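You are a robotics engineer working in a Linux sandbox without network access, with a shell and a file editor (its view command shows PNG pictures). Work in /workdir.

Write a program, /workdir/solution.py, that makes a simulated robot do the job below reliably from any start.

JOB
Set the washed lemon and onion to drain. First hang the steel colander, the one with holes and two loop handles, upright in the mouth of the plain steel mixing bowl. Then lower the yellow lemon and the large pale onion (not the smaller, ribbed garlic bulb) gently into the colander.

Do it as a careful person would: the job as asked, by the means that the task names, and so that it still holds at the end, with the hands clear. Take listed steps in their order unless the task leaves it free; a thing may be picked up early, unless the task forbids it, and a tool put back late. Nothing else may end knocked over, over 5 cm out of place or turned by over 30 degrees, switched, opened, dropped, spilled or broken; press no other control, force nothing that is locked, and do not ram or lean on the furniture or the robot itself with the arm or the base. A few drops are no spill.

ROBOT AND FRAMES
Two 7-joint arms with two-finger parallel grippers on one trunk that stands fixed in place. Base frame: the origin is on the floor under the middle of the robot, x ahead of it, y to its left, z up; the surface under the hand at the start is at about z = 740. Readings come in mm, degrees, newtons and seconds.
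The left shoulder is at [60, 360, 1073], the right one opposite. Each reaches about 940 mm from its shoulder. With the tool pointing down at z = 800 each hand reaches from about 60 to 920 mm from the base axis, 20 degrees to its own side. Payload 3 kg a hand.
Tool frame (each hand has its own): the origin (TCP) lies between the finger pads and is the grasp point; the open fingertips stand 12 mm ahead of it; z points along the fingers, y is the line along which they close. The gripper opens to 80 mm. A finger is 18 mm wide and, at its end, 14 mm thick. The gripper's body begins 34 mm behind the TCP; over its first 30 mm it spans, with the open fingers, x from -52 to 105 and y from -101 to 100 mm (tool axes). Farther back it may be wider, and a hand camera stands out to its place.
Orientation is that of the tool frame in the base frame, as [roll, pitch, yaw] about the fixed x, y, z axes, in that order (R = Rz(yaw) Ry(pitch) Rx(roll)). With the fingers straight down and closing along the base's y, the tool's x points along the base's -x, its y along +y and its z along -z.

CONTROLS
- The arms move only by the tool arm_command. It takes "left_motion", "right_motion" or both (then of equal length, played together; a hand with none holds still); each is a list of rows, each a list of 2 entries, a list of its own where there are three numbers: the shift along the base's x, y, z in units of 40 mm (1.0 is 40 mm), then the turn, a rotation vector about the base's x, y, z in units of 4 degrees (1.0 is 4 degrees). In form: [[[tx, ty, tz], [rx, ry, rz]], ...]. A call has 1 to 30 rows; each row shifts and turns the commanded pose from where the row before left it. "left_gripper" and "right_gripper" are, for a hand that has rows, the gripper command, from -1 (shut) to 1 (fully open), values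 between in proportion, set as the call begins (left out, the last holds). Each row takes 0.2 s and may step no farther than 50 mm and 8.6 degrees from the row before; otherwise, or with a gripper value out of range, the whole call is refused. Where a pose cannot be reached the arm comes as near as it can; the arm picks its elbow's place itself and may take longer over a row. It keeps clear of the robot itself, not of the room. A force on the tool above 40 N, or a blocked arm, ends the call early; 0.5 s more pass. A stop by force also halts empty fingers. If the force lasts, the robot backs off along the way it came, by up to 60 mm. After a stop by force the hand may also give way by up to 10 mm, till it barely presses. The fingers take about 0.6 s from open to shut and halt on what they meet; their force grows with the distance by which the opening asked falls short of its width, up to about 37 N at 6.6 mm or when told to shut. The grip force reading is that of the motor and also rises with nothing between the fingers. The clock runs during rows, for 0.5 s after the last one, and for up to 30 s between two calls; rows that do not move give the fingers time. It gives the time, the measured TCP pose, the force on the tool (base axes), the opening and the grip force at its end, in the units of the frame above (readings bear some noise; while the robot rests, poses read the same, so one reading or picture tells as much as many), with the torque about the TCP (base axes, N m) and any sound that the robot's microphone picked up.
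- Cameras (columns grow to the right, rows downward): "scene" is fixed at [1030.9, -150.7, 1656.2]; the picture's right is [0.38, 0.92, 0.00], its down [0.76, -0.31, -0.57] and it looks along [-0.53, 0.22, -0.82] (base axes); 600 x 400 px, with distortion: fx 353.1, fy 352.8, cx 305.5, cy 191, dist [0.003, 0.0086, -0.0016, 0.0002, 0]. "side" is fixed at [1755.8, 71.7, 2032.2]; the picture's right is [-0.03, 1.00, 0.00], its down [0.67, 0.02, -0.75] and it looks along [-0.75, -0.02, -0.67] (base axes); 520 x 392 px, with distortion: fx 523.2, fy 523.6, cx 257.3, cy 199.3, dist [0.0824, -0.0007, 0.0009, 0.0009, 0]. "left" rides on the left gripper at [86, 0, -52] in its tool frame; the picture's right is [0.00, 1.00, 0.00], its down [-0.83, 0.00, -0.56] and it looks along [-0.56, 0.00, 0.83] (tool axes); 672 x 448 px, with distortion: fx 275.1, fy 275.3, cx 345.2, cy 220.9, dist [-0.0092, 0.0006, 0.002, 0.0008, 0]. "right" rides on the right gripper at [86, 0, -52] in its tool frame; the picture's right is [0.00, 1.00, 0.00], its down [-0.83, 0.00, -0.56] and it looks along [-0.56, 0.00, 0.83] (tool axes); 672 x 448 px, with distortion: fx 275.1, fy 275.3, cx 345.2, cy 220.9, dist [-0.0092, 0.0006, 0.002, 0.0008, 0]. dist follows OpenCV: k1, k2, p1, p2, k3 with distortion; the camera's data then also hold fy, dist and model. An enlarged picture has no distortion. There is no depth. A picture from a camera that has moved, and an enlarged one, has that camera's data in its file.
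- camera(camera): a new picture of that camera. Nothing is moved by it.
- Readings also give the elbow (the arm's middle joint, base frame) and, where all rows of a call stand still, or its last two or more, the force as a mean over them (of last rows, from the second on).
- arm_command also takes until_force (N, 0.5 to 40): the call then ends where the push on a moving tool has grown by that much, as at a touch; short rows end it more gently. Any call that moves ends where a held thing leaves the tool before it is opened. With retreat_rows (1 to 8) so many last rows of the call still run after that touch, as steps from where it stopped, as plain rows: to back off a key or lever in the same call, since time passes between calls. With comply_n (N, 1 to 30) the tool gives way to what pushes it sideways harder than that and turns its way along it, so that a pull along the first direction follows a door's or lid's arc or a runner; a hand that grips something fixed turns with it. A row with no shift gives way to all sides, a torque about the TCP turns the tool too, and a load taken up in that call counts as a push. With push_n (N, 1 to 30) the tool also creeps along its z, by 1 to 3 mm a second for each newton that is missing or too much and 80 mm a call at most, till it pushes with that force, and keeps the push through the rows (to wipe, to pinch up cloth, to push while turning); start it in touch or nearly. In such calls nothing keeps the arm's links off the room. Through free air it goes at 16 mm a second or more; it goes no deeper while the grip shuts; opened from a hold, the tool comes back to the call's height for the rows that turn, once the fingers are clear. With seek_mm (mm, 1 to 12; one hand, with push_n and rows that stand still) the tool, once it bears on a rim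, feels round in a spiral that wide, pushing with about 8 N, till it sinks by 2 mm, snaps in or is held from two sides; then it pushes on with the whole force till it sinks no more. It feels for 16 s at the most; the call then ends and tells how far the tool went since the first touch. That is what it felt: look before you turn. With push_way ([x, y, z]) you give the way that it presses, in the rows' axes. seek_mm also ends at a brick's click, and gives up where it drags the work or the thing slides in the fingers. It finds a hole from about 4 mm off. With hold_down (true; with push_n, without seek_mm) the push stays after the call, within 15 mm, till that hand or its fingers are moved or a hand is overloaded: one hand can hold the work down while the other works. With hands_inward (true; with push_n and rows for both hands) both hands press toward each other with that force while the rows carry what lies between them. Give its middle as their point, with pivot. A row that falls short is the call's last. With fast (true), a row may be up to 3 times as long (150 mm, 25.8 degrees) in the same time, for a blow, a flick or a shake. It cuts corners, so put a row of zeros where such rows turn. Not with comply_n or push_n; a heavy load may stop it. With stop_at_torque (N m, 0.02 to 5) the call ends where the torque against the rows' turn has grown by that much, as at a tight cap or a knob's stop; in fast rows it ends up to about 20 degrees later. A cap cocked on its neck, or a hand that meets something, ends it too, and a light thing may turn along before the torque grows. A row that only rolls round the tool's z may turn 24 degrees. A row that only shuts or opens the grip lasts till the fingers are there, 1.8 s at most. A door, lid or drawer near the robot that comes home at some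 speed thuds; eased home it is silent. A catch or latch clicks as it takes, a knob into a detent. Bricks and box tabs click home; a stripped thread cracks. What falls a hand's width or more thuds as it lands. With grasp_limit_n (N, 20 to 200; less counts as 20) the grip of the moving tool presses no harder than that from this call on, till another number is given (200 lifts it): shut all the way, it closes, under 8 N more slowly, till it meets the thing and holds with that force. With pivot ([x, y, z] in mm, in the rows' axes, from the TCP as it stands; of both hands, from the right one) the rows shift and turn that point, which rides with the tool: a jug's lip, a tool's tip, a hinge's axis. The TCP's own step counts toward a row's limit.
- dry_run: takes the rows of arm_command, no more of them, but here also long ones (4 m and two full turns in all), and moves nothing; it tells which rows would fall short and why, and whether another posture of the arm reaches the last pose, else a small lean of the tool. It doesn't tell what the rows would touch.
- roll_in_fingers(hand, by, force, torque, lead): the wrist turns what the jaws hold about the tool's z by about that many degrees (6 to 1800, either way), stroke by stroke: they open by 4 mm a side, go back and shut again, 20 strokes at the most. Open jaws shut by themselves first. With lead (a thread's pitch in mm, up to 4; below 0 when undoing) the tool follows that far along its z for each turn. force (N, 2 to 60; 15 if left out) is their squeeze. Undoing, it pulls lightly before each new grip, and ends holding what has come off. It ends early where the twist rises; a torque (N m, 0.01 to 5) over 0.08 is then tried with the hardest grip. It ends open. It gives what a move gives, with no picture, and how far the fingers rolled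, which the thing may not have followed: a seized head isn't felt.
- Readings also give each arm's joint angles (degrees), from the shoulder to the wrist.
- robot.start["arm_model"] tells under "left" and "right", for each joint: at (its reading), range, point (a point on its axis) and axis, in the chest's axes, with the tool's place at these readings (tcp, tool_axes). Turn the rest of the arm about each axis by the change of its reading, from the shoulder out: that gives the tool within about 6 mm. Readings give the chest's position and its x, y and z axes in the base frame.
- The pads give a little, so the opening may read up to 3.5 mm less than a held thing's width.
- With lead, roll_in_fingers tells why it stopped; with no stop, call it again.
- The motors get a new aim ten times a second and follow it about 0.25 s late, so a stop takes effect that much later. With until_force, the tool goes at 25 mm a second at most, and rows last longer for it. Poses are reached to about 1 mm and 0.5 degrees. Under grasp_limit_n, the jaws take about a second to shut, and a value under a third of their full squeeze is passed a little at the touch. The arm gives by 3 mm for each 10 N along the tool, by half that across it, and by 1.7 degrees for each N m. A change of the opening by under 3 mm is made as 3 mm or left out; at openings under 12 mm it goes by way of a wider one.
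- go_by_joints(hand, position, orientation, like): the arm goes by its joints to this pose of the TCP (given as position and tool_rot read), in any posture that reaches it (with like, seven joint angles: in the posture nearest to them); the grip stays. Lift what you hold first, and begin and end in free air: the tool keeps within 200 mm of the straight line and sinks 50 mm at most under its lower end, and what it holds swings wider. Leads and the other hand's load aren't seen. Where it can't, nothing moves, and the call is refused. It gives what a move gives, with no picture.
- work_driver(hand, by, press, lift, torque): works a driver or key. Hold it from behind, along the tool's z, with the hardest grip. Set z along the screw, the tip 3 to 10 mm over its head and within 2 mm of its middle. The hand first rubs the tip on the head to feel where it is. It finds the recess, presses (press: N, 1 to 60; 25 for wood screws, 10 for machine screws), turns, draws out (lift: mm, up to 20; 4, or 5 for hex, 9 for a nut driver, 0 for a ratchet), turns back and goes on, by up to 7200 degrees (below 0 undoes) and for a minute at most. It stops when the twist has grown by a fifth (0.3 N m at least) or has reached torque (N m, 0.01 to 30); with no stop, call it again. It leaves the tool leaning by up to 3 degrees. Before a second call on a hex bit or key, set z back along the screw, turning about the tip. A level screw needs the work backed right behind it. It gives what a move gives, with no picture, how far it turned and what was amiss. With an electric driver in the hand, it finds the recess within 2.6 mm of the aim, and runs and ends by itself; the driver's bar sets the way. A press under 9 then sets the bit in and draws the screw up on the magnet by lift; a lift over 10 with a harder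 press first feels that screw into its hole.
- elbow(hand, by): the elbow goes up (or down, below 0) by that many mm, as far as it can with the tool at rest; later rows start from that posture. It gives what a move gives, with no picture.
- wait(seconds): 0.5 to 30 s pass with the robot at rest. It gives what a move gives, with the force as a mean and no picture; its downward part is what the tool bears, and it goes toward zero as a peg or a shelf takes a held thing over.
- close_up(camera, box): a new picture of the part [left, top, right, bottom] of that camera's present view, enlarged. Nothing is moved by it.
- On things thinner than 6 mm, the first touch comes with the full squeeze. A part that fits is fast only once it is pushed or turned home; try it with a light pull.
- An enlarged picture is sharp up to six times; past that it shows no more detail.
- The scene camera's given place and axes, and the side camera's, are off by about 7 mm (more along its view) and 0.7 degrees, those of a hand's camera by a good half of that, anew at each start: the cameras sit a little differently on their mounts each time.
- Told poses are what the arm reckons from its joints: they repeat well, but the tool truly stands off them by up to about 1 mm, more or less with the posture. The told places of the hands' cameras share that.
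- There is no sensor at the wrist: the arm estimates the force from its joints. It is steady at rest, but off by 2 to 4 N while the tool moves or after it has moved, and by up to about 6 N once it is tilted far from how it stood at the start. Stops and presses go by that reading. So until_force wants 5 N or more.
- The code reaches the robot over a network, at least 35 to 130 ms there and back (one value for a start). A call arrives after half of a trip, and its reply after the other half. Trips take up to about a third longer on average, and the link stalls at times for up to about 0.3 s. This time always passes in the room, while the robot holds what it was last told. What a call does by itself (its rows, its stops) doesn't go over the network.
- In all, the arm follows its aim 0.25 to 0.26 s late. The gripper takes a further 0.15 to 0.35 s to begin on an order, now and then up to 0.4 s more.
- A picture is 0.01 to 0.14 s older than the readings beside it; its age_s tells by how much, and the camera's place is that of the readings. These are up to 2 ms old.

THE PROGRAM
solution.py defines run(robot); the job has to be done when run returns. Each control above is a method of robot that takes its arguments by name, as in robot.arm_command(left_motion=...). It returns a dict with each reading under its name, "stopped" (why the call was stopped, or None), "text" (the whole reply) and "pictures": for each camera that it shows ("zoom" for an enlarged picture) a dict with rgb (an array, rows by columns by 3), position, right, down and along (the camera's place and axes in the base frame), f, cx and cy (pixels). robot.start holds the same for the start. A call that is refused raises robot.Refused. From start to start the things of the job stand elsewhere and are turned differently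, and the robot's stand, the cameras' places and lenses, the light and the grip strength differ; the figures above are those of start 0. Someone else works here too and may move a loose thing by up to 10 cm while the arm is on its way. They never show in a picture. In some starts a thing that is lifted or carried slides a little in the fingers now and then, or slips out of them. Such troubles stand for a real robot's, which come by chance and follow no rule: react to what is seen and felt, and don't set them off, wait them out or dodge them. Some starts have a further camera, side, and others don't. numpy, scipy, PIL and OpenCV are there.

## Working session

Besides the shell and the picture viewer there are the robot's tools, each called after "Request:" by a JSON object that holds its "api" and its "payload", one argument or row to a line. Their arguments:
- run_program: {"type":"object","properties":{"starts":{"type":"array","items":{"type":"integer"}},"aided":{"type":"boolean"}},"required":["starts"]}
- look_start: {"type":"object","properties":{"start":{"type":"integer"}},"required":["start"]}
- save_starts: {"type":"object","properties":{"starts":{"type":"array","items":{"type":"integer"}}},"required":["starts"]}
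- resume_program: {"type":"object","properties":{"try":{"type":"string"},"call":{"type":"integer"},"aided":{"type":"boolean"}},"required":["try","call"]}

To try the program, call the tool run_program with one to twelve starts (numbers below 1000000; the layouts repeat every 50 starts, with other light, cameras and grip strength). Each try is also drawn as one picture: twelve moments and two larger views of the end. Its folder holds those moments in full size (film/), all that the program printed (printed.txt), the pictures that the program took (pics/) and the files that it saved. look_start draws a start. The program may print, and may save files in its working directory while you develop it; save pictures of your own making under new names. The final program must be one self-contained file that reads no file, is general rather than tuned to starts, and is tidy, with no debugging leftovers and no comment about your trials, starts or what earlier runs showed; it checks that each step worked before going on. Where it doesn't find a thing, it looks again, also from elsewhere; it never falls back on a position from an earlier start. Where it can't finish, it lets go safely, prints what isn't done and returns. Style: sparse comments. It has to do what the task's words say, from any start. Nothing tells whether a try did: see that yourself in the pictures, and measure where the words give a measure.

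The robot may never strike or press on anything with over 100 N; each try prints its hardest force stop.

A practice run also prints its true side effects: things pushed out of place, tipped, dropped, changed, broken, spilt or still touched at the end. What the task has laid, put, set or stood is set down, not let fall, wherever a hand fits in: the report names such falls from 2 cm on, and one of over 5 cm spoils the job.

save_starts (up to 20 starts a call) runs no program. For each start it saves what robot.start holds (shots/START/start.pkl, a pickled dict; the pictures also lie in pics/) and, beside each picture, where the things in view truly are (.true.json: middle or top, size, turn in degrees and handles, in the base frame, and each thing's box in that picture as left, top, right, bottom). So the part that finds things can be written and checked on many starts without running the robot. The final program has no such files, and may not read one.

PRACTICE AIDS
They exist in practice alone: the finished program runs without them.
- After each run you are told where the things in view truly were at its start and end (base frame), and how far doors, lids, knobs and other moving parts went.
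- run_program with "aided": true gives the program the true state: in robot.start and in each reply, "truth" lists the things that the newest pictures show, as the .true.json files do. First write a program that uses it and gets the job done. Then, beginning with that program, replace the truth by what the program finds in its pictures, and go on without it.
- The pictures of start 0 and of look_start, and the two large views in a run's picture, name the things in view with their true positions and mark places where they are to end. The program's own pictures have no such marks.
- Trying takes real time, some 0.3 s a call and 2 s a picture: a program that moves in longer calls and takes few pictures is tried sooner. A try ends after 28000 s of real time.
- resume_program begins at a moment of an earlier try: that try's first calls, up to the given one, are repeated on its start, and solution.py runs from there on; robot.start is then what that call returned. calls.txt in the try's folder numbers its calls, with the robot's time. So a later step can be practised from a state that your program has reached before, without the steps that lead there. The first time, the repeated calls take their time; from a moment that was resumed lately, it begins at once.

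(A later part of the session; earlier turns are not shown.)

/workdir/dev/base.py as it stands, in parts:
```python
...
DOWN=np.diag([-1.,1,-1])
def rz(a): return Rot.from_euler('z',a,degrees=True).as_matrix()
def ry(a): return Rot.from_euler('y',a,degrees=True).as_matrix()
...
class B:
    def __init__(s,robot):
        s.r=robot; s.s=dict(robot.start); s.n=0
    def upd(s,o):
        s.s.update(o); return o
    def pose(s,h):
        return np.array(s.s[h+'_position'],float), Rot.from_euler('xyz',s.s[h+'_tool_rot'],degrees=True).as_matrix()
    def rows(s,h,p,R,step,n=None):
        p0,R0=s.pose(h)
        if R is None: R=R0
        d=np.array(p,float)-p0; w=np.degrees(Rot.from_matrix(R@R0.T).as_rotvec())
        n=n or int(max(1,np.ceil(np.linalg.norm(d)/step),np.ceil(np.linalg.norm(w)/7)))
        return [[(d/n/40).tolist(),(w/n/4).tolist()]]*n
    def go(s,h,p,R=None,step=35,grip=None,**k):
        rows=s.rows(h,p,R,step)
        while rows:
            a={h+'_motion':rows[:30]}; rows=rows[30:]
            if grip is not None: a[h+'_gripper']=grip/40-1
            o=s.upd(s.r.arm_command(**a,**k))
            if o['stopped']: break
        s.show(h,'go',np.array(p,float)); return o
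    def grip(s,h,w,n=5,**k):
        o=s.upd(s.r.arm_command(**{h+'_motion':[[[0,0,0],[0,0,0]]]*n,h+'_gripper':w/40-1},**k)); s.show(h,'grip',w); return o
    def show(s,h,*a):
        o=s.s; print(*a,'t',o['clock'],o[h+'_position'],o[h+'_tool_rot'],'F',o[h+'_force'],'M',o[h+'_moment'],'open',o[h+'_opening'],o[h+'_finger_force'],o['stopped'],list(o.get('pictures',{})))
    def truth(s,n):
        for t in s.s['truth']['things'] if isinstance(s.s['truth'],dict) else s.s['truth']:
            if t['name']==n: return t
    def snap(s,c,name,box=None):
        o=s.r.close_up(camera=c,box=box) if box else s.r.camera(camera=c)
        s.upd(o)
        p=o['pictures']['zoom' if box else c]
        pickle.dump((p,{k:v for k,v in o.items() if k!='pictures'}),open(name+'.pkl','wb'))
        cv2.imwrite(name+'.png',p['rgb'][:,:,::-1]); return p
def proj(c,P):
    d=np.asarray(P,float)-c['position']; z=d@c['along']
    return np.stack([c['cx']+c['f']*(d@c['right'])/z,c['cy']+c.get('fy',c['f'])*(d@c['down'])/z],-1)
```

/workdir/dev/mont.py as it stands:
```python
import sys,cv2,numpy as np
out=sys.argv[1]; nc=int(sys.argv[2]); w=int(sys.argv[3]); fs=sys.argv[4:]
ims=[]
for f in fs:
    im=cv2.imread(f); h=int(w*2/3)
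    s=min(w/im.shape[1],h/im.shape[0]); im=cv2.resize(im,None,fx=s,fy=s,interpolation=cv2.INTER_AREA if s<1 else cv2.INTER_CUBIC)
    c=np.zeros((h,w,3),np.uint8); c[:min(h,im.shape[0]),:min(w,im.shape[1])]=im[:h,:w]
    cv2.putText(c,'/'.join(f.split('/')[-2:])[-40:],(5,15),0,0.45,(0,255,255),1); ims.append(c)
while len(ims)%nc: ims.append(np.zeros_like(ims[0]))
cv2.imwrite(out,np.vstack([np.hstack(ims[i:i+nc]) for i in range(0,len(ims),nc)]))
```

```bash
cd /workdir/runs/004_start0; head -16 printed.txt | cut -c1-260; python3 ../../dev/mont.py ../../view/a.png 3 560 pre.png at.png shut.png sideview.png sidez.png sidez2.png
```

```text
go [ 430. -130. 1000.] t 3.4 [430.9, -128.9, 999.6] [180.0, 35.2, -89.8] F [-0.8, -0.5, 1.2] M [0.01, -0.18, 0.19] open 79.9 0.1 None []
go [368. 200. 923.] t 6.6 [368.2, 199.7, 923.1] [179.8, -0.2, 90.0] F [0.4, 1.2, 0.9] M [-0.06, 0.03, -0.04] open 36.0 0.1 None []
go [368. 200. 843.] t 8.4 [368.2, 200.1, 842.9] [-179.8, 0.0, 89.9] F [-0.2, 1.2, 0.3] M [-0.1, -0.08, 0.06] open 36.0 0.0 None []
wait t 10.1 [368.3, 200.2, 841.8] [-179.8, 0.0, 89.9] F [-0.1, 0.6, 0.9] M [0.01, -0.11, 0.09] open 36.0 0.1 None []
grip 0 t 12.3 [368.4, 200.2, 841.8] [-179.8, 0.0, 89.9] F [-0.1, 0.5, 0.8] M [0.04, -0.09, 0.08] open 0.0 27.8 None []
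{'name': 'colander', 'centre': [510.0, 247.0, 796.0], 'size': [270.0, 213.0, 113.0], 'yaw': 90.0, 'tilt': 0, 'foot_top_z': [740.0, 852.0], 'handles': [[510.0, 379.0, 849.0], [511.0, 114.0, 849.0]]}
go [368. 200. 883.] t 14.2 [368.4, 200.4, 883.9] [-179.8, 0.0, 89.9] F [0.2, 0.2, -0.9] M [0.04, 0.07, 0.0] open 0.0 28.5 None []
{'name': 'colander', 'centre': [510.0, 247.0, 796.0], 'size': [270.0, 213.0, 113.0], 'yaw': 90.0, 'tilt': 0, 'foot_top_z': [740.0, 852.0], 'handles': [[510.0, 379.0, 849.0], [511.0, 114.0, 849.0]]}
go [ 368.  200. 1003.] t 16.1 [366.7, 200.4, 1003.6] [179.9, 0.2, 90.4] F [-1.1, 0.3, -0.8] M [0.04, -0.07, -0.09] open 0.0 27.8 None []
wait t 17.6 [366.9, 200.2, 1003.2] [179.9, 0.2, 90.4] F [-1.2, 0.3, -0.6] M [0.01, -0.08, -0.07] open 0.0 27.7 None []
{'name': 'colander', 'centre': [510.0, 247.0, 796.0], 'size': [270.0, 213.0, 113.0], 'yaw': 90.0, 'tilt': 0, 'foot_top_z': [740.0, 852.0], 'handles': [[510.0, 379.0, 849.0], [511.0, 114.0, 849.0]]}
go [ 500. -400. 1100.] t 21.4 [498.9, -399.9, 1100.3] [179.9, 0.0, 179.8] F [0.4, 2.0, 3.2] M [-0.22, 0.01, 0.04] open 79.9 0.1 None []
go [ 315. -159. 1003.] t 25.0 [314.6, -159.0, 1003.5] [179.9, -0.1, 89.6] F [0.0, 0.7, 0.0] M [0.04, 0.18, 0.07] open 0.0 27.8 None []
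{'name': 'colander', 'centre': [510.0, 247.0, 796.0], 'size': [270.0, 213.0, 113.0], 'yaw': 90.0, 'tilt': 0, 'foot_top_z': [740.0, 852.0], 'handles': [[510.0, 379.0, 849.0], [511.0, 114.0, 849.0]]}
go [ 315. -159.  893.] t 26.9 [315.5, -159.0, 892.8] [-179.8, 0.3, 90.2] F [-1.7, 0.6, 0.7] M [-0.07, -0.25, 0.12] open 0.0 28.4 None []
{'name': 'colander', 'centre': [510.0, 247.0, 796.0], 'size': [270.0, 213.0, 113.0], 'yaw': 90.0, 'tilt': 0, 'foot_top_z': [740.0, 852.0], 'handles': [[510.0, 379.0, 849.0], [511.0, 114.0, 849.0]]}
```

View /workdir/view/a.png

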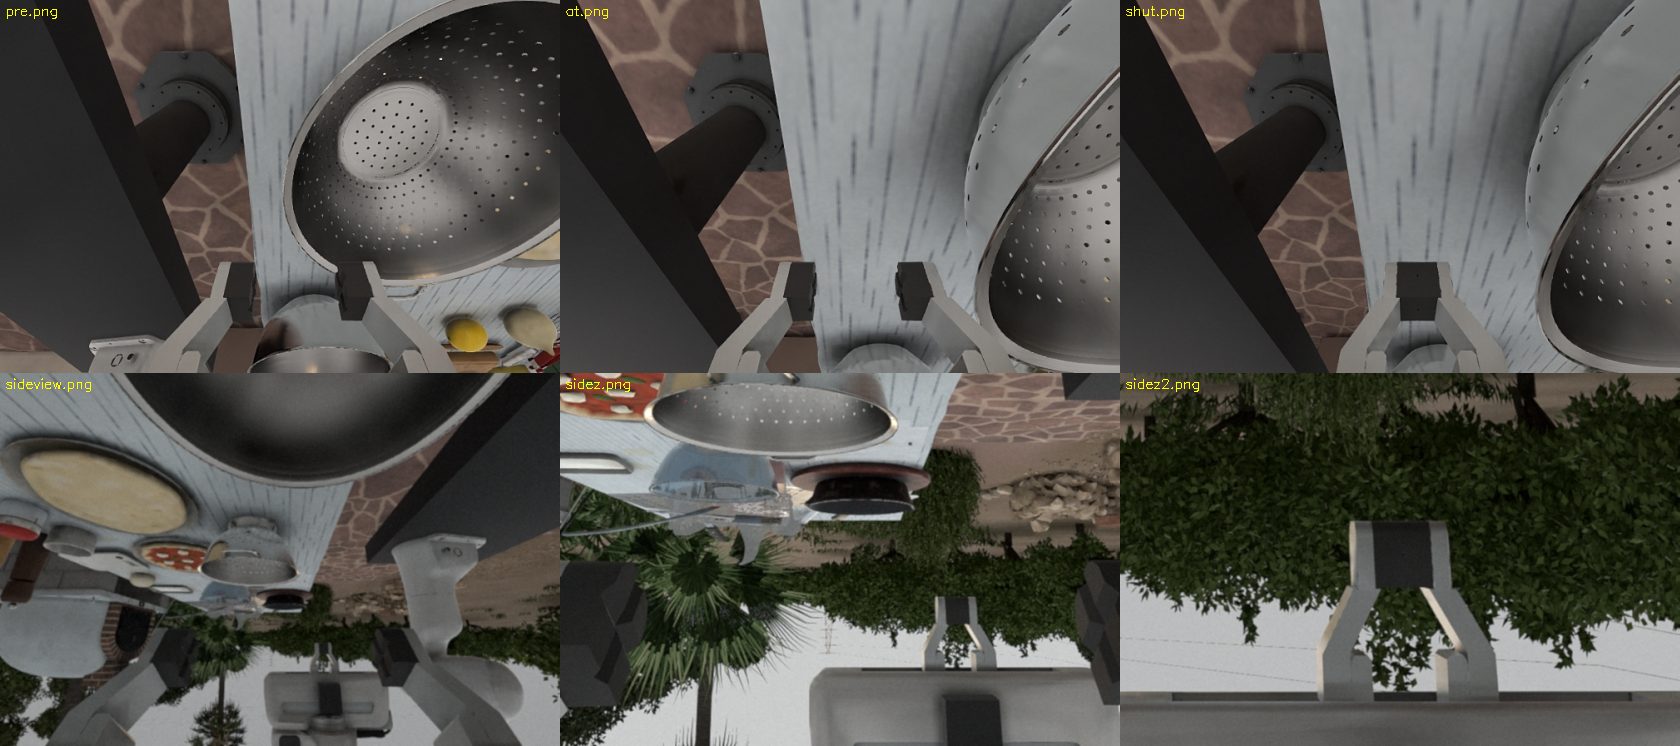

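```bash
cd /workdir; python3 - <<'E'
s=open('dev/base.py').read()
s=s.replace("s.r=robot; s.s=dict(robot.start); s.n=0","s.r=robot; s.s=dict(robot.start); s.n=0; s.cmd={h:s.pose(h) for h in ('left','right')}")
s=s.replace("        p0,R0=s.pose(h)\n        if R is None: R=R0\n","        p0,R0=s.cmd[h]\n        if R is None: R=R0\n        s.cmd[h]=(np.array(p,float),R)\n")
s=s.replace("if o['stopped']: break","if o['stopped']: s.cmd[h]=s.pose(h); break")
s=s.replace("def proj(c,P)","""    def tr(s,*ns):
        for n in ns:
            t=s.truth(n); print('   ',n,t and {k:v for k,v in t.items() if k in('centre','yaw','tilt','foot_top_z')})
def proj(c,P)""")
open('dev/base.py','w').write(s)
E
cat dev/base.py > solution.py; cat >> solution.py <<'E'
def run(robot):
    b=B(robot)
    C=np.array(b.truth('colander')['centre']); M=np.array(b.truth('steel mixing bowl')['centre'])
    R=rz(-90)@DOWN   # camera on +y side
    g=np.array([C[0]-102,C[1],843])
    b.go('right',[C[0]-40,C[1]-330,1020],rz(90)@ry(-45)@DOWN)
    b.go('left',g+[0,0,80],R,grip=36)
    b.snap('left','pre')
    C=np.array(b.truth('colander')['centre']); g=np.array([C[0]-102,C[1],843])
    b.go('left',g+[0,0,80],R,grip=36)
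    b.go('left',g,R,step=15)
    b.snap('left','at')
    b.grip('left',0,n=6)
    b.snap('left','shut'); b.tr('colander')
    b.go('left',g+[0,0,40],R,step=8)
    b.snap('left','lift'); b.tr('colander')
    b.go('left',g+[0,0,200],R,step=20)
    o=robot.wait(seconds=1); b.upd(o); b.show('left','wait')
    p=b.snap('right','sideview'); b.tr('colander')
    u=proj(p,C+[-20,0,210])
    b.snap('right','sidez',[int(u[0]-135),int(u[1]-90),int(u[0]+135),int(u[1]+90)])
    u=proj(p,g+[0,0,200])
    b.snap('right','sidez2',[int(u[0]-56),int(u[1]-37),int(u[0]+56),int(u[1]+37)])
    b.go('right',[500,-400,1100],DOWN)
    t=np.array([M[0]-102,M[1],843])
    b.go('left',t+[0,0,160],R,step=25)
    b.snap('left','over'); b.tr('colander')
    b.go('left',t+[0,0,50],R,step=20)
    b.snap('left','low'); b.tr('colander')
    b.go('left',t+[0,0,5],R,step=3,until_force=5)
    b.snap('left','touch'); b.tr('colander','steel mixing bowl')
    b.grip('left',25,n=6)
    b.snap('left','open'); b.tr('colander','steel mixing bowl')
    b.go('left',t+[0,0,160],R,step=25)
    p=b.snap('side','end'); b.tr('colander','steel mixing bowl')
    u=proj(p,M+[0,0,30])
    b.snap('side','endz',[int(u[0]-55),int(u[1]-40),int(u[0]+55),int(u[1]+40)])
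E
```

```text
(no output)
```

Request:
{"api": "run_program", "payload": {
  "starts": [0],
  "aided": true
}}

```text
start 0: the program ran to its end; ended at 34 s after 27 calls; force stops 1, the hardest at 40 N; side effects: none; picture: runs/005_start0/film.png
truly, at the start (base frame, mm): colander middle [470.0, 200.0, 796.0], turned 90.0 degrees; mixing bowl top [417.0, -159.0, 744.0], turned 7.0 degrees; lemon middle [727.0, -210.0, 768.0], turned 179.0 degrees; onion middle [832.0, -179.0, 779.0], turned -157.0 degrees; steel mixing bowl middle [417.0, -159.0, 795.0], turned 7.0 degrees; piece of mozzarella middle [720.0, 359.0, 754.0], turned 71.0 degrees; piece of mozzarella middle [673.0, 409.0, 754.0], turned 114.0 degrees; basil leaf middle [704.0, 391.0, 752.0], turned 140.0 degrees; plain pizza base middle [740.0, 120.0, 750.0], turned 80.0 degrees; piece of mozzarella middle [734.0, 427.0, 754.0], turned 160.0 degrees; pizza pan middle [740.0, 120.0, 747.0], turned 0.0 degrees; basil leaf middle [764.0, 405.0, 752.0], turned 50.0 degrees; piece of mozzarella middle [788.0, 379.0, 754.0], turned 54.0 degrees; margherita pizza middle [740.0, 425.0, 750.0], turned 40.0 degrees; piece of mozzarella middle [694.0, 475.0, 754.0], turned 167.0 degrees; pizza pan middle [740.0, 425.0, 747.0], turned 0.0 degrees
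truly, at the end (base frame, mm): colander middle [487.0, 149.0, 796.0], turned 90.0 degrees; mixing bowl top [417.0, -159.0, 744.0], turned 7.0 degrees; lemon middle [727.0, -210.0, 768.0], turned 179.0 degrees; onion middle [832.0, -179.0, 779.0], turned -157.0 degrees; steel mixing bowl middle [417.0, -159.0, 795.0], turned 7.0 degrees; tomato middle [632.0, -424.0, 788.0]; tomato middle [638.0, -520.0, 788.0]; mushroom middle [737.0, -434.0, 782.0], turned 37.0 degrees; cherry tomato middle [750.0, -470.0, 776.0], turned 30.0 degrees; mushroom middle [738.0, -550.0, 781.0], turned 38.0 degrees; wooden board middle [740.0, -475.0, 751.0], turned 0.0 degrees; wooden spoon middle [740.0, -326.0, 747.0], turned 0.0 degrees
]
    colander {'centre': [487.0, 149.0, 796.0], 'yaw': 90.0, 'tilt': 0, 'foot_top_z': [740.0, 852.0]}
go [368. 200. 883.] t 13.1 [368.0, 200.3, 883.2] [179.8, -0.2, 90.0] F [-0.4, 0.6, 0.2] M [-0.04, 0.05, -0.11] open 0.0 28.1 None []
    colander {'centre': [487.0, 149.0, 796.0], 'yaw': 90.0, 'tilt': 0, 'foot_top_z': [740.0, 852.0]}
go [ 368.  200. 1043.] t 15.4 [367.8, 199.9, 1043.0] [-179.8, -0.3, 90.0] F [-0.7, -0.4, -0.3] M [0.07, -0.2, 0.29] open 0.0 28.0 None []
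wait t 16.9 [367.9, 199.9, 1042.7] [-179.8, -0.3, 90.0] F [-0.8, -0.2, -0.2] M [0.05, -0.2, 0.28] open 0.0 28.0 None []
    colander {'centre': [487.0, 149.0, 796.0], 'yaw': 90.0, 'tilt': 0, 'foot_top_z': [740.0, 852.0]}
go [ 500. -400. 1100.] t 20.8 [500.1, -399.8, 1100.6] [-179.8, -0.1, 179.8] F [1.1, 1.1, 1.7] M [-0.18, 0.12, 0.01] open 79.9 0.1 None []
go [ 315. -159. 1003.] t 24.4 [315.7, -158.5, 1001.7] [-179.8, -0.4, 90.0] F [-0.5, 0.9, 0.2] M [-0.04, 0.03, -0.08] open 0.0 28.3 None []
    colander {'centre': [487.0, 149.0, 796.0], 'yaw': 90.0, 'tilt': 0, 'foot_top_z': [740.0, 852.0]}
go [ 315. -159.  893.] t 26.2 [315.8, -158.4, 892.2] [-179.8, -0.3, 90.0] F [-1.2, -0.1, 0.8] M [-0.06, -0.23, 0.08] open 0.0 28.5 None []
    colander {'centre': [487.0, 149.0, 796.0], 'yaw': 90.0, 'tilt': 0, 'foot_top_z': [740.0, 852.0]}
go [ 315. -159.  848.] t 29.4 [315.1, -159.3, 862.3] [-179.8, -0.3, 90.0] F [-0.1, -0.2, 0.6] M [0.1, -0.12, 0.12] open 0.0 28.0 stopped in row 13 (left hand): the force on the tool changed by as much as was asked; the commanded pose now lies on the row's line, as far along as the tool got []
    colander {'centre': [487.0, 149.0, 796.0], 'yaw': 90.0, 'tilt': 0, 'foot_top_z': [740.0, 852.0]}
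    steel mixing bowl {'centre': [417.0, -159.0, 795.0], 'yaw': 8.0, 'tilt': 0, 'foot_top_z': [740.0, 851.0]}
grip 25 t 31.7 [315.4, -158.4, 862.4] [-179.8, -0.3, 90.0] F [0.4, -0.1, 0.0] M [0.09, -0.03, 0.08] open 25.0 0.2 None []
    colander {'centre': [487.0, 149.0, 796.0], 'yaw': 90.0, 'tilt': 0, 'foot_top_z': [740.0, 852.0]}
    steel mixing bowl {'centre': [417.0, -159.0, 795.0], 'yaw': 7.0, 'tilt': 0, 'foot_top_z': [740.0, 850.0]}
go [ 315. -159. 1003.] t 33.5 [315.8, -157.8, 1003.2] [-180.0, 0.2, 90.1] F [-0.6, 0.2, -0.6] M [-0.1, 0.03, 0.11] open 25.0 0.1 None []
    colander {'centre': [487.0, 149.0, 796.0], 'yaw': 90.0, 'tilt': 0, 'foot_top_z': [740.0, 852.0]}
    steel mixing bowl {'centre': [417.0, -159.0, 795.0], 'yaw': 7.0, 'tilt': 0, 'foot_top_z': [740.0, 850.0]}
```

```bash
cd /workdir/runs/005_start0; cat printed.txt | cut -c1-200; python3 ../../dev/mont.py ../../view/a.png 3 600 at.png shut.png lift.png sidez.png sidez2.png over.png touch.png open.png endz.png
```

```text
go [ 430. -130. 1020.] t 3.6 [429.8, -129.3, 1020.7] [-179.7, 45.3, -90.0] F [-0.6, 1.4, 0.5] M [-0.15, -0.31, 0.26] open 79.9 0.1 None []
go [368. 200. 923.] t 6.8 [368.1, 200.5, 922.5] [179.7, -0.2, 89.8] F [-0.2, 1.1, 0.6] M [-0.04, -0.16, 0.04] open 36.0 0.1 None []
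go [368. 200. 923.] t 7.6 [368.3, 200.5, 922.7] [179.9, -0.2, 90.0] F [-0.3, 0.7, 0.7] M [-0.01, -0.17, 0.02] open 36.0 0.0 None []
go [368. 200. 843.] t 9.3 [368.3, 200.0, 865.1] [179.8, -0.2, 90.0] F [-1.2, -0.9, 1.7] M [0.25, -0.08, -0.02] open 36.0 0.2 stopped in row 6 (left hand): the force on the tool passed its limit at 40 
grip 0 t 11.8 [368.3, 199.9, 865.0] [179.8, -0.2, 90.0] F [-1.0, -0.9, 1.3] M [0.27, -0.02, 0.01] open 0.0 28.2 None []
    colander {'centre': [487.0, 149.0, 796.0], 'yaw': 90.0, 'tilt': 0, 'foot_top_z': [740.0, 852.0]}
go [368. 200. 883.] t 13.1 [368.0, 200.3, 883.2] [179.8, -0.2, 90.0] F [-0.4, 0.6, 0.2] M [-0.04, 0.05, -0.11] open 0.0 28.1 None []
    colander {'centre': [487.0, 149.0, 796.0], 'yaw': 90.0, 'tilt': 0, 'foot_top_z': [740.0, 852.0]}
go [ 368.  200. 1043.] t 15.4 [367.8, 199.9, 1043.0] [-179.8, -0.3, 90.0] F [-0.7, -0.4, -0.3] M [0.07, -0.2, 0.29] open 0.0 28.0 None []
wait t 16.9 [367.9, 199.9, 1042.7] [-179.8, -0.3, 90.0] F [-0.8, -0.2, -0.2] M [0.05, -0.2, 0.28] open 0.0 28.0 None []
    colander {'centre': [487.0, 149.0, 796.0], 'yaw': 90.0, 'tilt': 0, 'foot_top_z': [740.0, 852.0]}
go [ 500. -400. 1100.] t 20.8 [500.1, -399.8, 1100.6] [-179.8, -0.1, 179.8] F [1.1, 1.1, 1.7] M [-0.18, 0.12, 0.01] open 79.9 0.1 None []
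go [ 315. -159. 1003.] t 24.4 [315.7, -158.5, 1001.7] [-179.8, -0.4, 90.0] F [-0.5, 0.9, 0.2] M [-0.04, 0.03, -0.08] open 0.0 28.3 None []
    colander {'centre': [487.0, 149.0, 796.0], 'yaw': 90.0, 'tilt': 0, 'foot_top_z': [740.0, 852.0]}
go [ 315. -159.  893.] t 26.2 [315.8, -158.4, 892.2] [-179.8, -0.3, 90.0] F [-1.2, -0.1, 0.8] M [-0.06, -0.23, 0.08] open 0.0 28.5 None []
    colander {'centre': [487.0, 149.0, 796.0], 'yaw': 90.0, 'tilt': 0, 'foot_top_z': [740.0, 852.0]}
go [ 315. -159.  848.] t 29.4 [315.1, -159.3, 862.3] [-179.8, -0.3, 90.0] F [-0.1, -0.2, 0.6] M [0.1, -0.12, 0.12] open 0.0 28.0 stopped in row 13 (left hand): the force on the tool changed by as much
    colander {'centre': [487.0, 149.0, 796.0], 'yaw': 90.0, 'tilt': 0, 'foot_top_z': [740.0, 852.0]}
    steel mixing bowl {'centre': [417.0, -159.0, 795.0], 'yaw': 8.0, 'tilt': 0, 'foot_top_z': [740.0, 851.0]}
grip 25 t 31.7 [315.4, -158.4, 862.4] [-179.8, -0.3, 90.0] F [0.4, -0.1, 0.0] M [0.09, -0.03, 0.08] open 25.0 0.2 None []
    colander {'centre': [487.0, 149.0, 796.0], 'yaw': 90.0, 'tilt': 0, 'foot_top_z': [740.0, 852.0]}
    steel mixing bowl {'centre': [417.0, -159.0, 795.0], 'yaw': 7.0, 'tilt': 0, 'foot_top_z': [740.0, 850.0]}
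go [ 315. -159. 1003.] t 33.5 [315.8, -157.8, 1003.2] [-180.0, 0.2, 90.1] F [-0.6, 0.2, -0.6] M [-0.1, 0.03, 0.11] open 25.0 0.1 None []
    colander {'centre': [487.0, 149.0, 796.0], 'yaw': 90.0, 'tilt': 0, 'foot_top_z': [740.0, 852.0]}
    steel mixing bowl {'centre': [417.0, -159.0, 795.0], 'yaw': 7.0, 'tilt': 0, 'foot_top_z': [740.0, 850.0]}
```

View /workdir/view/a.png

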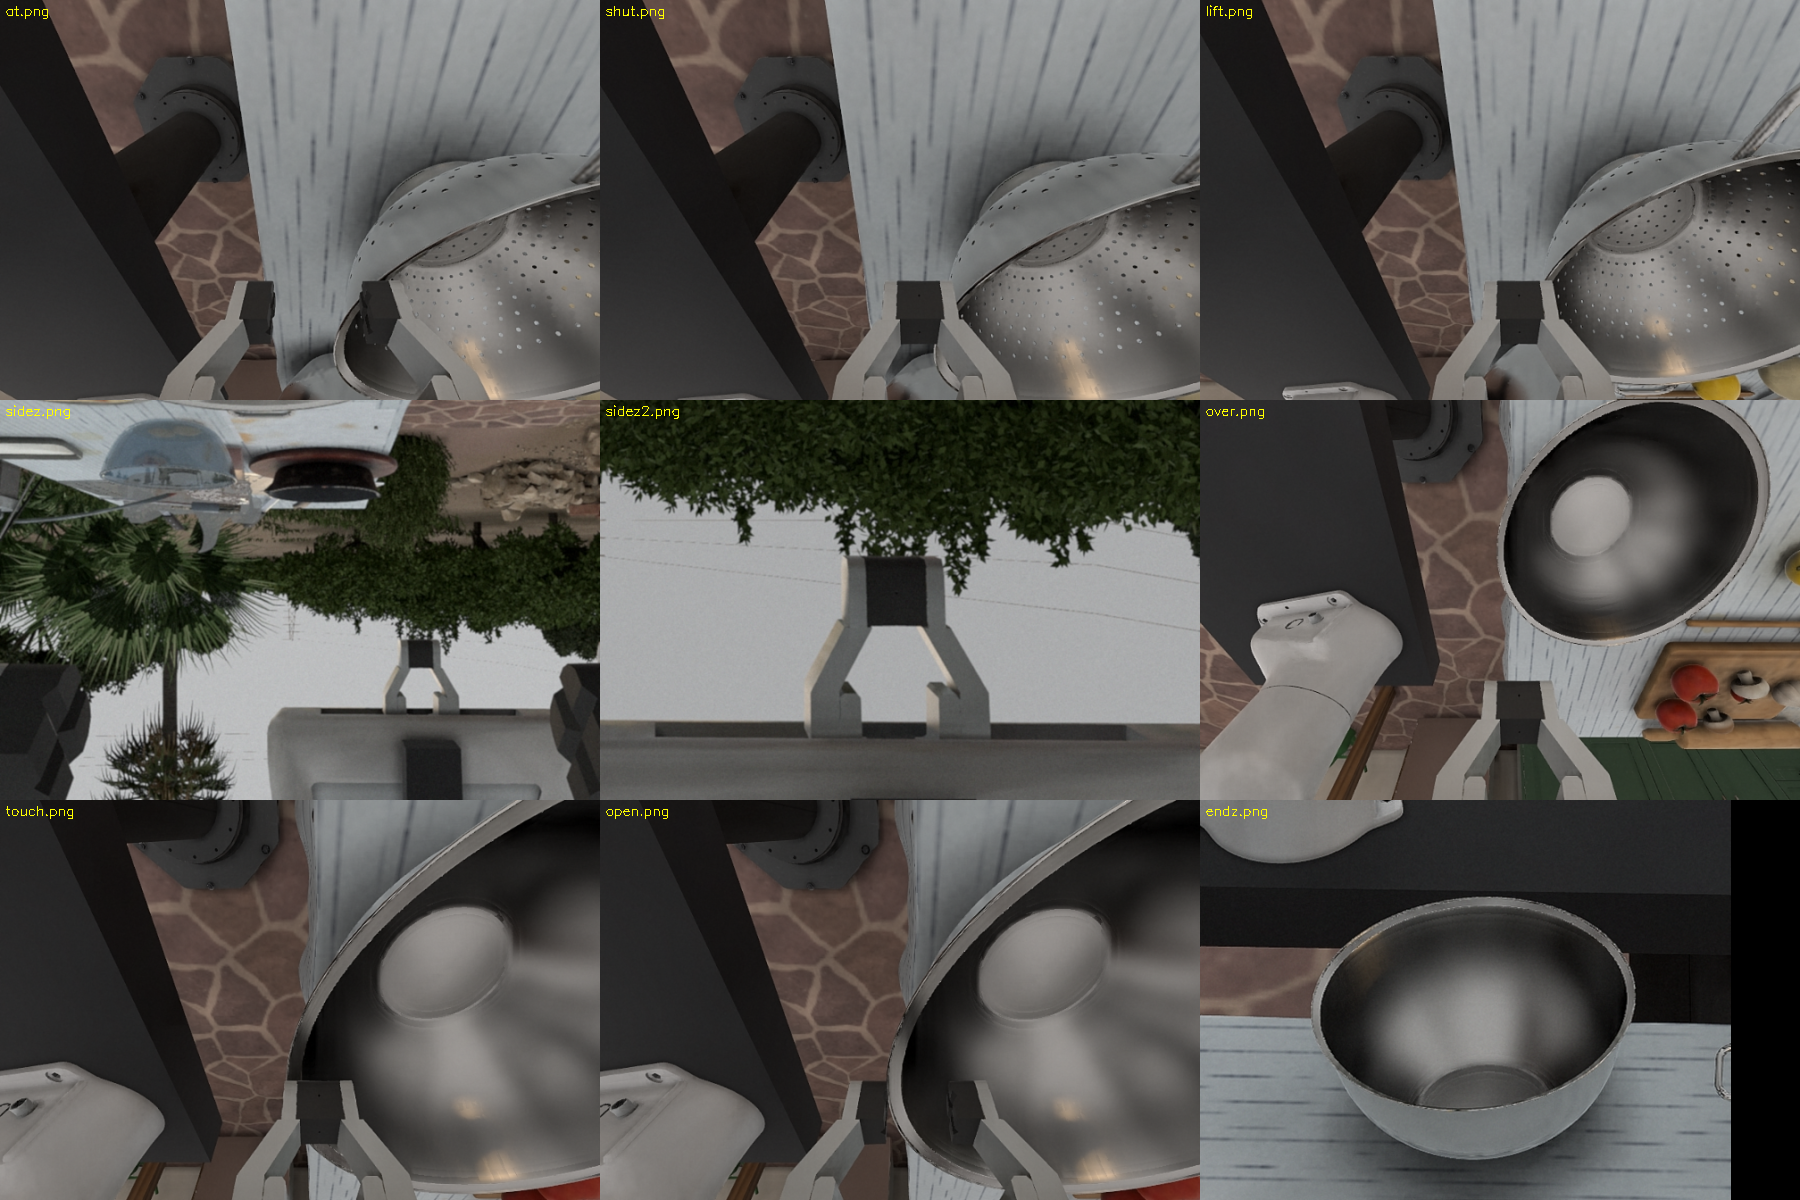

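```bash
cd /workdir; cat dev/base.py > solution.py; cat >> solution.py <<'E'
def run(robot):
    b=B(robot)
    C=np.array(b.truth('colander')['centre']); M=np.array(b.truth('steel mixing bowl')['centre'])
    R=rz(-90)@DOWN   # camera on +y side
    b.go('right',[C[0]-40,C[1]-330,1020],rz(90)@ry(-45)@DOWN)
    for k in range(4):
        g=np.array([C[0]-102,C[1],843])
        ok=True
        for dz in (120,70,30,0):
            b.go('left',g+[0,0,dz],R,grip=36,**({'until_force':6,'step':5} if dz==0 else {}))
            b.snap('left','at'); b.tr('colander')
            C2=np.array(b.truth('colander')['centre'])
            if np.linalg.norm(C2-C)>4:
                C=C2; ok=False; b.go('left',g+[0,0,120]); break
        if ok: break
    b.grip('left',0,n=6)
    b.snap('left','shut'); b.tr('colander')
    b.go('left',g+[0,0,40],R,step=8)
    b.snap('left','lift'); b.tr('colander')
    b.go('left',g+[0,0,200],R,step=20)
    o=robot.wait(seconds=1); b.upd(o); b.show('left','wait')
    p=b.snap('right','sideview'); b.tr('colander')
    u=proj(p,C+[-20,0,210])
    b.snap('right','sidez',[int(u[0]-135),int(u[1]-90),int(u[0]+135),int(u[1]+90)])
    u=proj(p,g+[0,0,200])
    b.snap('right','sidez2',[int(u[0]-56),int(u[1]-37),int(u[0]+56),int(u[1]+37)])
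    b.go('right',[500,-400,1100],DOWN)
    b.snap('right','x'); M=np.array(b.truth('steel mixing bowl')['centre'])
    t=np.array([M[0]-102,M[1],843])
    b.go('left',t+[0,0,160],R,step=25)
    b.snap('left','over'); b.tr('colander')
    b.go('left',t+[0,0,50],R,step=20)
    b.snap('left','low'); b.tr('colander')
    b.go('left',t+[0,0,5],R,step=3,until_force=5)
    b.snap('left','touch'); b.tr('colander','steel mixing bowl')
    b.grip('left',25,n=6)
    b.snap('left','open'); b.tr('colander','steel mixing bowl')
    b.go('left',t+[0,0,160],R,step=25)
    p=b.snap('side','end'); b.tr('colander','steel mixing bowl')
    u=proj(p,M+[0,0,30])
    b.snap('side','endz',[int(u[0]-55),int(u[1]-40),int(u[0]+55),int(u[1]+40)])
E
```

```text
(no output)
```

Request:
{"api": "run_program", "payload": {
  "starts": [0],
  "aided": true
}}

```text
start 0: the program ran to its end; ended at 34 s after 31 calls; force stops 0; side effects: none; picture: runs/006_start0/film.png
truly, at the start (base frame, mm): colander middle [470.0, 200.0, 796.0], turned 90.0 degrees; mixing bowl top [417.0, -159.0, 744.0], turned 7.0 degrees; lemon middle [727.0, -210.0, 768.0], turned 179.0 degrees; onion middle [832.0, -179.0, 779.0], turned -157.0 degrees; steel mixing bowl middle [417.0, -159.0, 795.0], turned 7.0 degrees; piece of mozzarella middle [720.0, 359.0, 754.0], turned 71.0 degrees; piece of mozzarella middle [673.0, 409.0, 754.0], turned 114.0 degrees; basil leaf middle [704.0, 391.0, 752.0], turned 140.0 degrees; plain pizza base middle [740.0, 120.0, 750.0], turned 80.0 degrees; piece of mozzarella middle [734.0, 427.0, 754.0], turned 160.0 degrees; pizza pan middle [740.0, 120.0, 747.0], turned 0.0 degrees; basil leaf middle [764.0, 405.0, 752.0], turned 50.0 degrees;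 piece of mozzarella middle [788.0, 379.0, 754.0], turned 54.0 degrees; margherita pizza middle [740.0, 425.0, 750.0], turned 40.0 degrees; piece of mozzarella middle [694.0, 475.0, 754.0], turned 167.0 degrees; pizza pan middle [740.0, 425.0, 747.0], turned 0.0 degrees
truly, at the end (base frame, mm): colander middle [406.0, -159.0, 817.0], turned 90.0 degrees; mixing bowl top [417.0, -159.0, 744.0], turned 7.0 degrees; lemon middle [727.0, -210.0, 768.0], turned 179.0 degrees; onion middle [832.0, -179.0, 779.0], turned -157.0 degrees; steel mixing bowl middle [417.0, -159.0, 795.0], turned 7.0 degrees; tomato middle [632.0, -424.0, 788.0]; tomato middle [638.0, -520.0, 788.0]; mushroom middle [737.0, -434.0, 782.0], turned 37.0 degrees; cherry tomato middle [750.0, -470.0, 776.0], turned 30.0 degrees; mushroom middle [738.0, -550.0, 781.0], turned 38.0 degrees; wooden board middle [740.0, -475.0, 751.0], turned 0.0 degrees; wooden spoon middle [740.0, -326.0, 747.0], turned 0.0 degrees
   colander {'centre': [467.0, 200.0, 797.0], 'yaw': 90.0, 'tilt': 1, 'foot_top_z': [739.0, 854.0]}
go [368. 200. 883.] t 15.2 [367.7, 199.8, 882.4] [-179.6, 0.0, 89.9] F [-1.2, -0.1, -3.0] M [-0.01, 0.02, 0.0] open 2.6 37.5 None []
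    colander {'centre': [454.0, 200.0, 815.0], 'yaw': 90.0, 'tilt': 12, 'foot_top_z': [737.0, 893.0]}
go [ 368.  200. 1043.] t 17.4 [368.1, 200.2, 1042.6] [-179.6, 0.0, 89.9] F [-0.4, -0.1, -2.5] M [0.1, 0.12, 0.03] open 2.6 37.5 None []
wait t 19.0 [368.0, 200.2, 1042.7] [-179.6, 0.0, 89.9] F [-0.5, 0.0, -2.2] M [0.11, 0.12, 0.04] open 2.6 37.2 None []
    colander {'centre': [455.0, 200.0, 976.0], 'yaw': 90.0, 'tilt': 12, 'foot_top_z': [897.0, 1054.0]}
go [ 500. -400. 1100.] t 22.8 [500.1, -400.4, 1100.4] [179.8, 0.1, 179.8] F [0.6, -0.6, 1.9] M [-0.11, 0.05, -0.07] open 79.9 0.1 None []
go [ 315. -159. 1003.] t 26.5 [315.2, -159.2, 1002.1] [179.9, 0.1, 90.0] F [0.6, 1.2, -1.9] M [-0.01, 0.21, 0.09] open 2.6 36.9 None []
    colander {'centre': [403.0, -159.0, 935.0], 'yaw': 90.0, 'tilt': 12, 'foot_top_z': [858.0, 1012.0]}
go [ 315. -159.  893.] t 28.4 [316.0, -159.3, 892.4] [179.9, 0.1, 90.0] F [-0.5, 0.7, -2.2] M [-0.14, 0.11, 0.23] open 2.6 37.2 None []
    colander {'centre': [403.0, -159.0, 825.0], 'yaw': 90.0, 'tilt': 12, 'foot_top_z': [748.0, 903.0]}
go [ 315. -159.  848.] t 30.1 [316.0, -158.5, 884.0] [179.6, 0.1, 90.0] F [0.8, 0.4, -0.7] M [-0.03, 0.03, 0.02] open 2.6 36.7 stopped in row 5 (left hand): the force on the tool changed by as much as was asked; the commanded pose now lies on the row's line, as far along as the tool got []
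    colander {'centre': [404.0, -159.0, 818.0], 'yaw': 90.0, 'tilt': 11, 'foot_top_z': [742.0, 894.0]}
    steel mixing bowl {'centre': [415.0, -159.0, 796.0], 'yaw': 7.0, 'tilt': 1, 'foot_top_z': [737.0, 854.0]}
grip 25 t 32.4 [316.1, -158.6, 884.0] [-180.0, -0.1, 90.0] F [0.3, 0.1, 0.7] M [0.02, -0.02, 0.02] open 24.7 0.1 None []
    colander {'centre': [406.0, -159.0, 817.0], 'yaw': 90.0, 'tilt': 13, 'foot_top_z': [738.0, 896.0]}
    steel mixing bowl {'centre': [417.0, -159.0, 795.0], 'yaw': 7.0, 'tilt': 0, 'foot_top_z': [740.0, 850.0]}
go [ 315. -159. 1003.] t 34.0 [314.5, -159.0, 1003.0] [-179.6, -0.1, 89.9] F [-0.6, 0.7, -0.4] M [-0.03, -0.16, -0.2] open 24.7 0.0 None []
    colander {'centre': [406.0, -159.0, 817.0], 'yaw': 90.0, 'tilt': 13, 'foot_top_z': [738.0, 896.0]}
    steel mixing bowl {'centre': [417.0, -159.0, 795.0], 'yaw': 7.0, 'tilt': 0, 'foot_top_z': [740.0, 850.0]}
```

```bash
cd /workdir/runs/006_start0; cat printed.txt | cut -c1-170; python3 ../../dev/mont.py ../../view/a.png 3 560 at.png shut.png lift.png sidez.png sidez2.png over.png touch.png open.png endz.png
```

```text
go [ 430. -130. 1020.] t 3.6 [429.8, -129.3, 1020.7] [-179.7, 45.3, -90.0] F [-0.6, 1.4, 0.5] M [-0.15, -0.31, 0.26] open 79.9 0.1 None []
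go [368. 200. 963.] t 6.9 [368.6, 199.7, 963.5] [-179.8, 0.1, 89.9] F [0.0, 0.2, 1.1] M [-0.03, -0.16, 0.05] open 36.0 0.1 None []
    colander {'centre': [470.0, 200.0, 796.0], 'yaw': 90.0, 'tilt': 0, 'foot_top_z': [740.0, 852.0]}
go [368. 200. 913.] t 8.0 [368.9, 199.7, 912.8] [-180.0, 0.0, 89.9] F [-0.1, 0.9, 1.5] M [-0.13, 0.12, 0.03] open 36.0 0.0 None []
    colander {'centre': [470.0, 200.0, 796.0], 'yaw': 90.0, 'tilt': 0, 'foot_top_z': [740.0, 852.0]}
go [368. 200. 873.] t 9.1 [368.0, 199.8, 873.2] [-180.0, 0.0, 89.9] F [-0.9, -0.5, 0.9] M [0.09, -0.16, 0.05] open 36.0 0.1 None []
    colander {'centre': [470.0, 200.0, 796.0], 'yaw': 90.0, 'tilt': 0, 'foot_top_z': [740.0, 852.0]}
go [368. 200. 843.] t 11.0 [368.3, 199.9, 843.4] [-180.0, 0.0, 89.9] F [0.3, 0.5, 1.4] M [-0.08, -0.15, 0.14] open 36.0 0.1 None []
    colander {'centre': [470.0, 200.0, 796.0], 'yaw': 90.0, 'tilt': 0, 'foot_top_z': [740.0, 852.0]}
grip 0 t 13.5 [369.2, 199.7, 844.9] [178.8, 0.0, 90.1] F [-0.1, 1.2, 3.3] M [0.05, -0.8, 0.23] open 5.5 37.0 None []
    colander {'centre': [467.0, 200.0, 797.0], 'yaw': 90.0, 'tilt': 1, 'foot_top_z': [739.0, 854.0]}
go [368. 200. 883.] t 15.2 [367.7, 199.8, 882.4] [-179.6, 0.0, 89.9] F [-1.2, -0.1, -3.0] M [-0.01, 0.02, 0.0] open 2.6 37.5 None []
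    colander {'centre': [454.0, 200.0, 815.0], 'yaw': 90.0, 'tilt': 12, 'foot_top_z': [737.0, 893.0]}
go [ 368.  200. 1043.] t 17.4 [368.1, 200.2, 1042.6] [-179.6, 0.0, 89.9] F [-0.4, -0.1, -2.5] M [0.1, 0.12, 0.03] open 2.6 37.5 None []
wait t 19.0 [368.0, 200.2, 1042.7] [-179.6, 0.0, 89.9] F [-0.5, 0.0, -2.2] M [0.11, 0.12, 0.04] open 2.6 37.2 None []
    colander {'centre': [455.0, 200.0, 976.0], 'yaw': 90.0, 'tilt': 12, 'foot_top_z': [897.0, 1054.0]}
go [ 500. -400. 1100.] t 22.8 [500.1, -400.4, 1100.4] [179.8, 0.1, 179.8] F [0.6, -0.6, 1.9] M [-0.11, 0.05, -0.07] open 79.9 0.1 None []
go [ 315. -159. 1003.] t 26.5 [315.2, -159.2, 1002.1] [179.9, 0.1, 90.0] F [0.6, 1.2, -1.9] M [-0.01, 0.21, 0.09] open 2.6 36.9 None []
    colander {'centre': [403.0, -159.0, 935.0], 'yaw': 90.0, 'tilt': 12, 'foot_top_z': [858.0, 1012.0]}
go [ 315. -159.  893.] t 28.4 [316.0, -159.3, 892.4] [179.9, 0.1, 90.0] F [-0.5, 0.7, -2.2] M [-0.14, 0.11, 0.23] open 2.6 37.2 None []
    colander {'centre': [403.0, -159.0, 825.0], 'yaw': 90.0, 'tilt': 12, 'foot_top_z': [748.0, 903.0]}
go [ 315. -159.  848.] t 30.1 [316.0, -158.5, 884.0] [179.6, 0.1, 90.0] F [0.8, 0.4, -0.7] M [-0.03, 0.03, 0.02] open 2.6 36.7 stopped in row 5 (left hand): the force on 
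    colander {'centre': [404.0, -159.0, 818.0], 'yaw': 90.0, 'tilt': 11, 'foot_top_z': [742.0, 894.0]}
    steel mixing bowl {'centre': [415.0, -159.0, 796.0], 'yaw': 7.0, 'tilt': 1, 'foot_top_z': [737.0, 854.0]}
grip 25 t 32.4 [316.1, -158.6, 884.0] [-180.0, -0.1, 90.0] F [0.3, 0.1, 0.7] M [0.02, -0.02, 0.02] open 24.7 0.1 None []
    colander {'centre': [406.0, -159.0, 817.0], 'yaw': 90.0, 'tilt': 13, 'foot_top_z': [738.0, 896.0]}
    steel mixing bowl {'centre': [417.0, -159.0, 795.0], 'yaw': 7.0, 'tilt': 0, 'foot_top_z': [740.0, 850.0]}
go [ 315. -159. 1003.] t 34.0 [314.5, -159.0, 1003.0] [-179.6, -0.1, 89.9] F [-0.6, 0.7, -0.4] M [-0.03, -0.16, -0.2] open 24.7 0.0 None []
    colander {'centre': [406.0, -159.0, 817.0], 'yaw': 90.0, 'tilt': 13, 'foot_top_z': [738.0, 896.0]}
    steel mixing bowl {'centre': [417.0, -159.0, 795.0], 'yaw': 7.0, 'tilt': 0, 'foot_top_z': [740.0, 850.0]}
```

View /workdir/view/a.png

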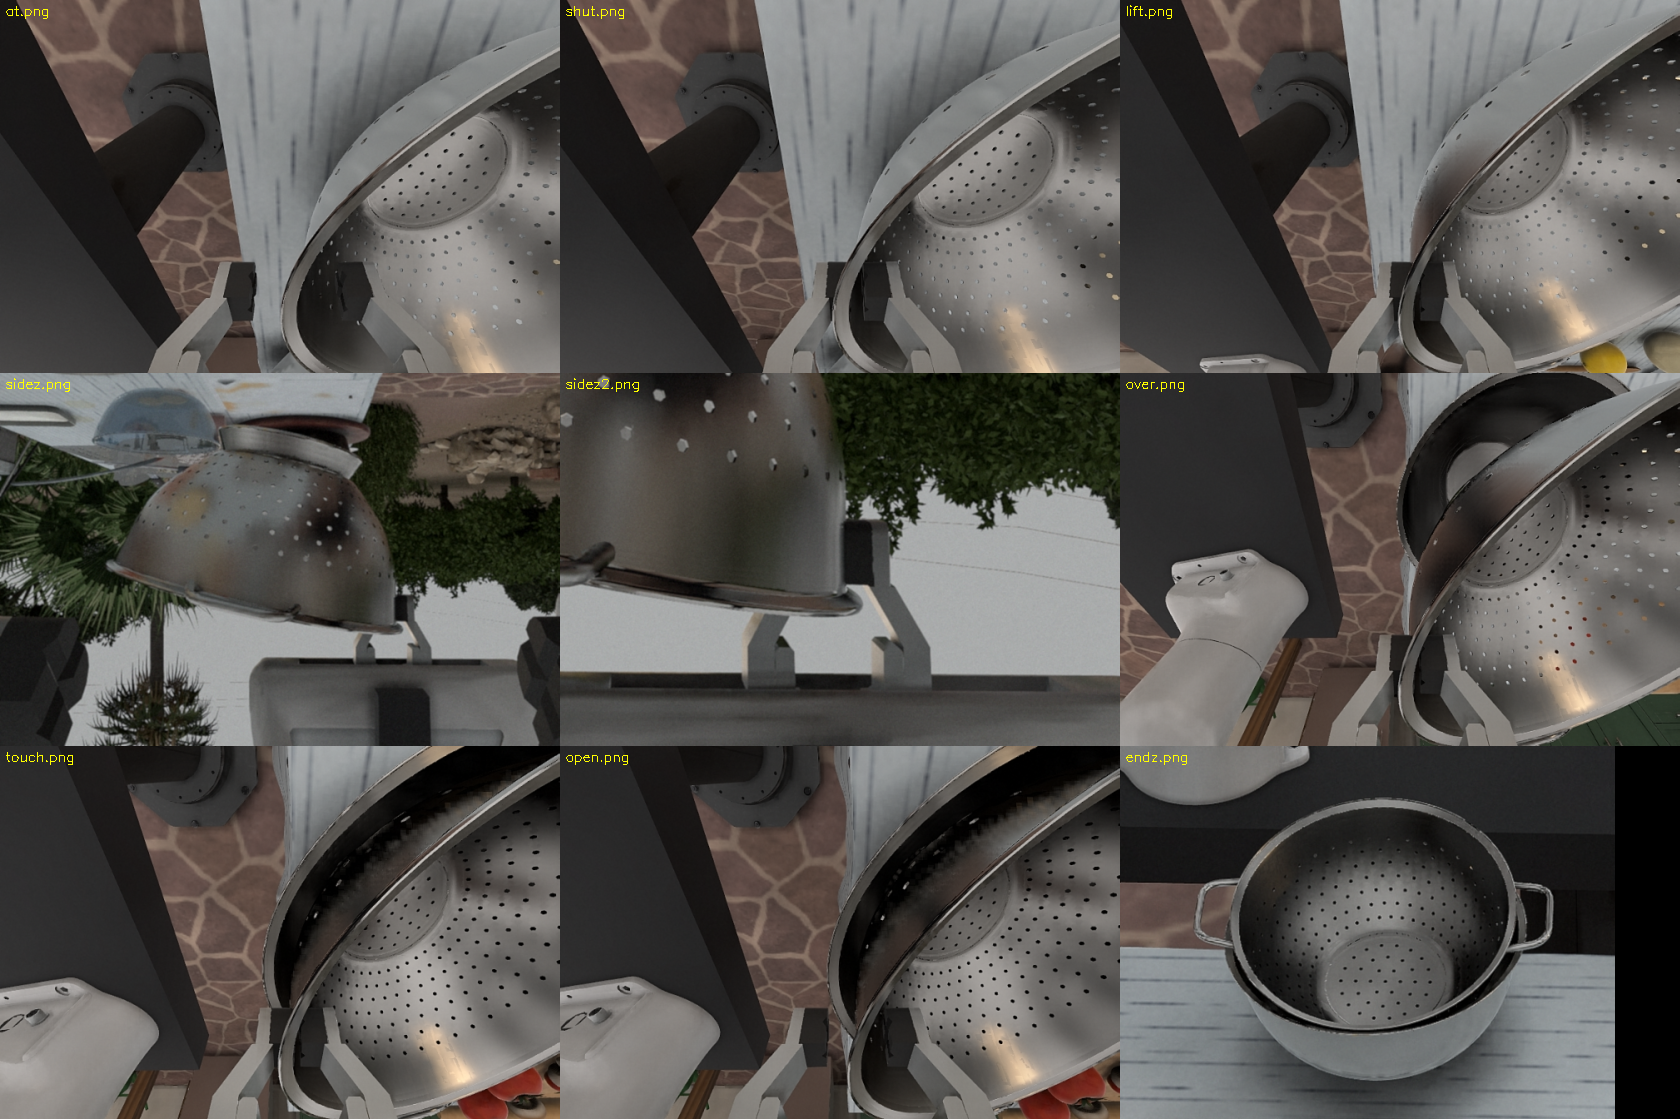

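```bash
cd /workdir; cat dev/base.py > solution.py; cat >> solution.py <<'E'
def run(robot):
    b=B(robot)
    first=True
    for P,yaw in (((930,-224,768),180),((930,-224,768),0),((881,-68,780),180),((873,-142,770),90),((873,-142,770),-90)):
        P=np.array(P,float); az=np.degrees(np.arctan2(P[1]+360,P[0]-60))
        for lean in (10,15,20,25,30,35,40,45):
            R=rz(az)@ry(-lean)@rz(yaw)@DOWN
            p0,R0=b.cmd['right']
            Rm=rz(yaw/2)@R0; Rn=rz(yaw)@R0
            pre=P-R[:,2]*100
            rows=[]
            for (pa,Ra),(pb,Rb) in (((p0,R0),(p0,Rm)),((p0,Rm),(p0,Rn)),((p0,Rn),(pre,R)),((pre,R),(P,R))):
                rows.append([((pb-pa)/40).tolist(),(np.degrees(Rot.from_matrix(Rb@Ra.T).as_rotvec())/4).tolist()])
            o=robot.dry_run(right_motion=rows)
            if first: print({k:v for k,v in o.items() if k!='truth'}); first=False
            print(P,yaw,lean,o['text'][:260].replace('\n',' | '))
    b.snap('left','padL',[150,260,540,448]); b.snap('left','padL2',[170,285,290,400])
    b.go('left',[500,200,1050],rz(-90)@DOWN)
    b.go('right',[480,-150,1080],rz(90)@ry(-56)@DOWN)
    b.snap('right','front')
    p=b.snap('right','front'); u=proj(p,[500,200,1110]); b.snap('right','frontz',[int(u[0]-130),int(u[1]-90),int(u[0]+130),int(u[1]+90)])
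    b.go('left',[500,200,1050],DOWN)
    p=b.snap('right','side'); u=proj(p,[480,200,1110]); b.snap('right','sidez',[int(u[0]-130),int(u[1]-90),int(u[0]+130),int(u[1]+90)])
E
```

```text
(no output)
```

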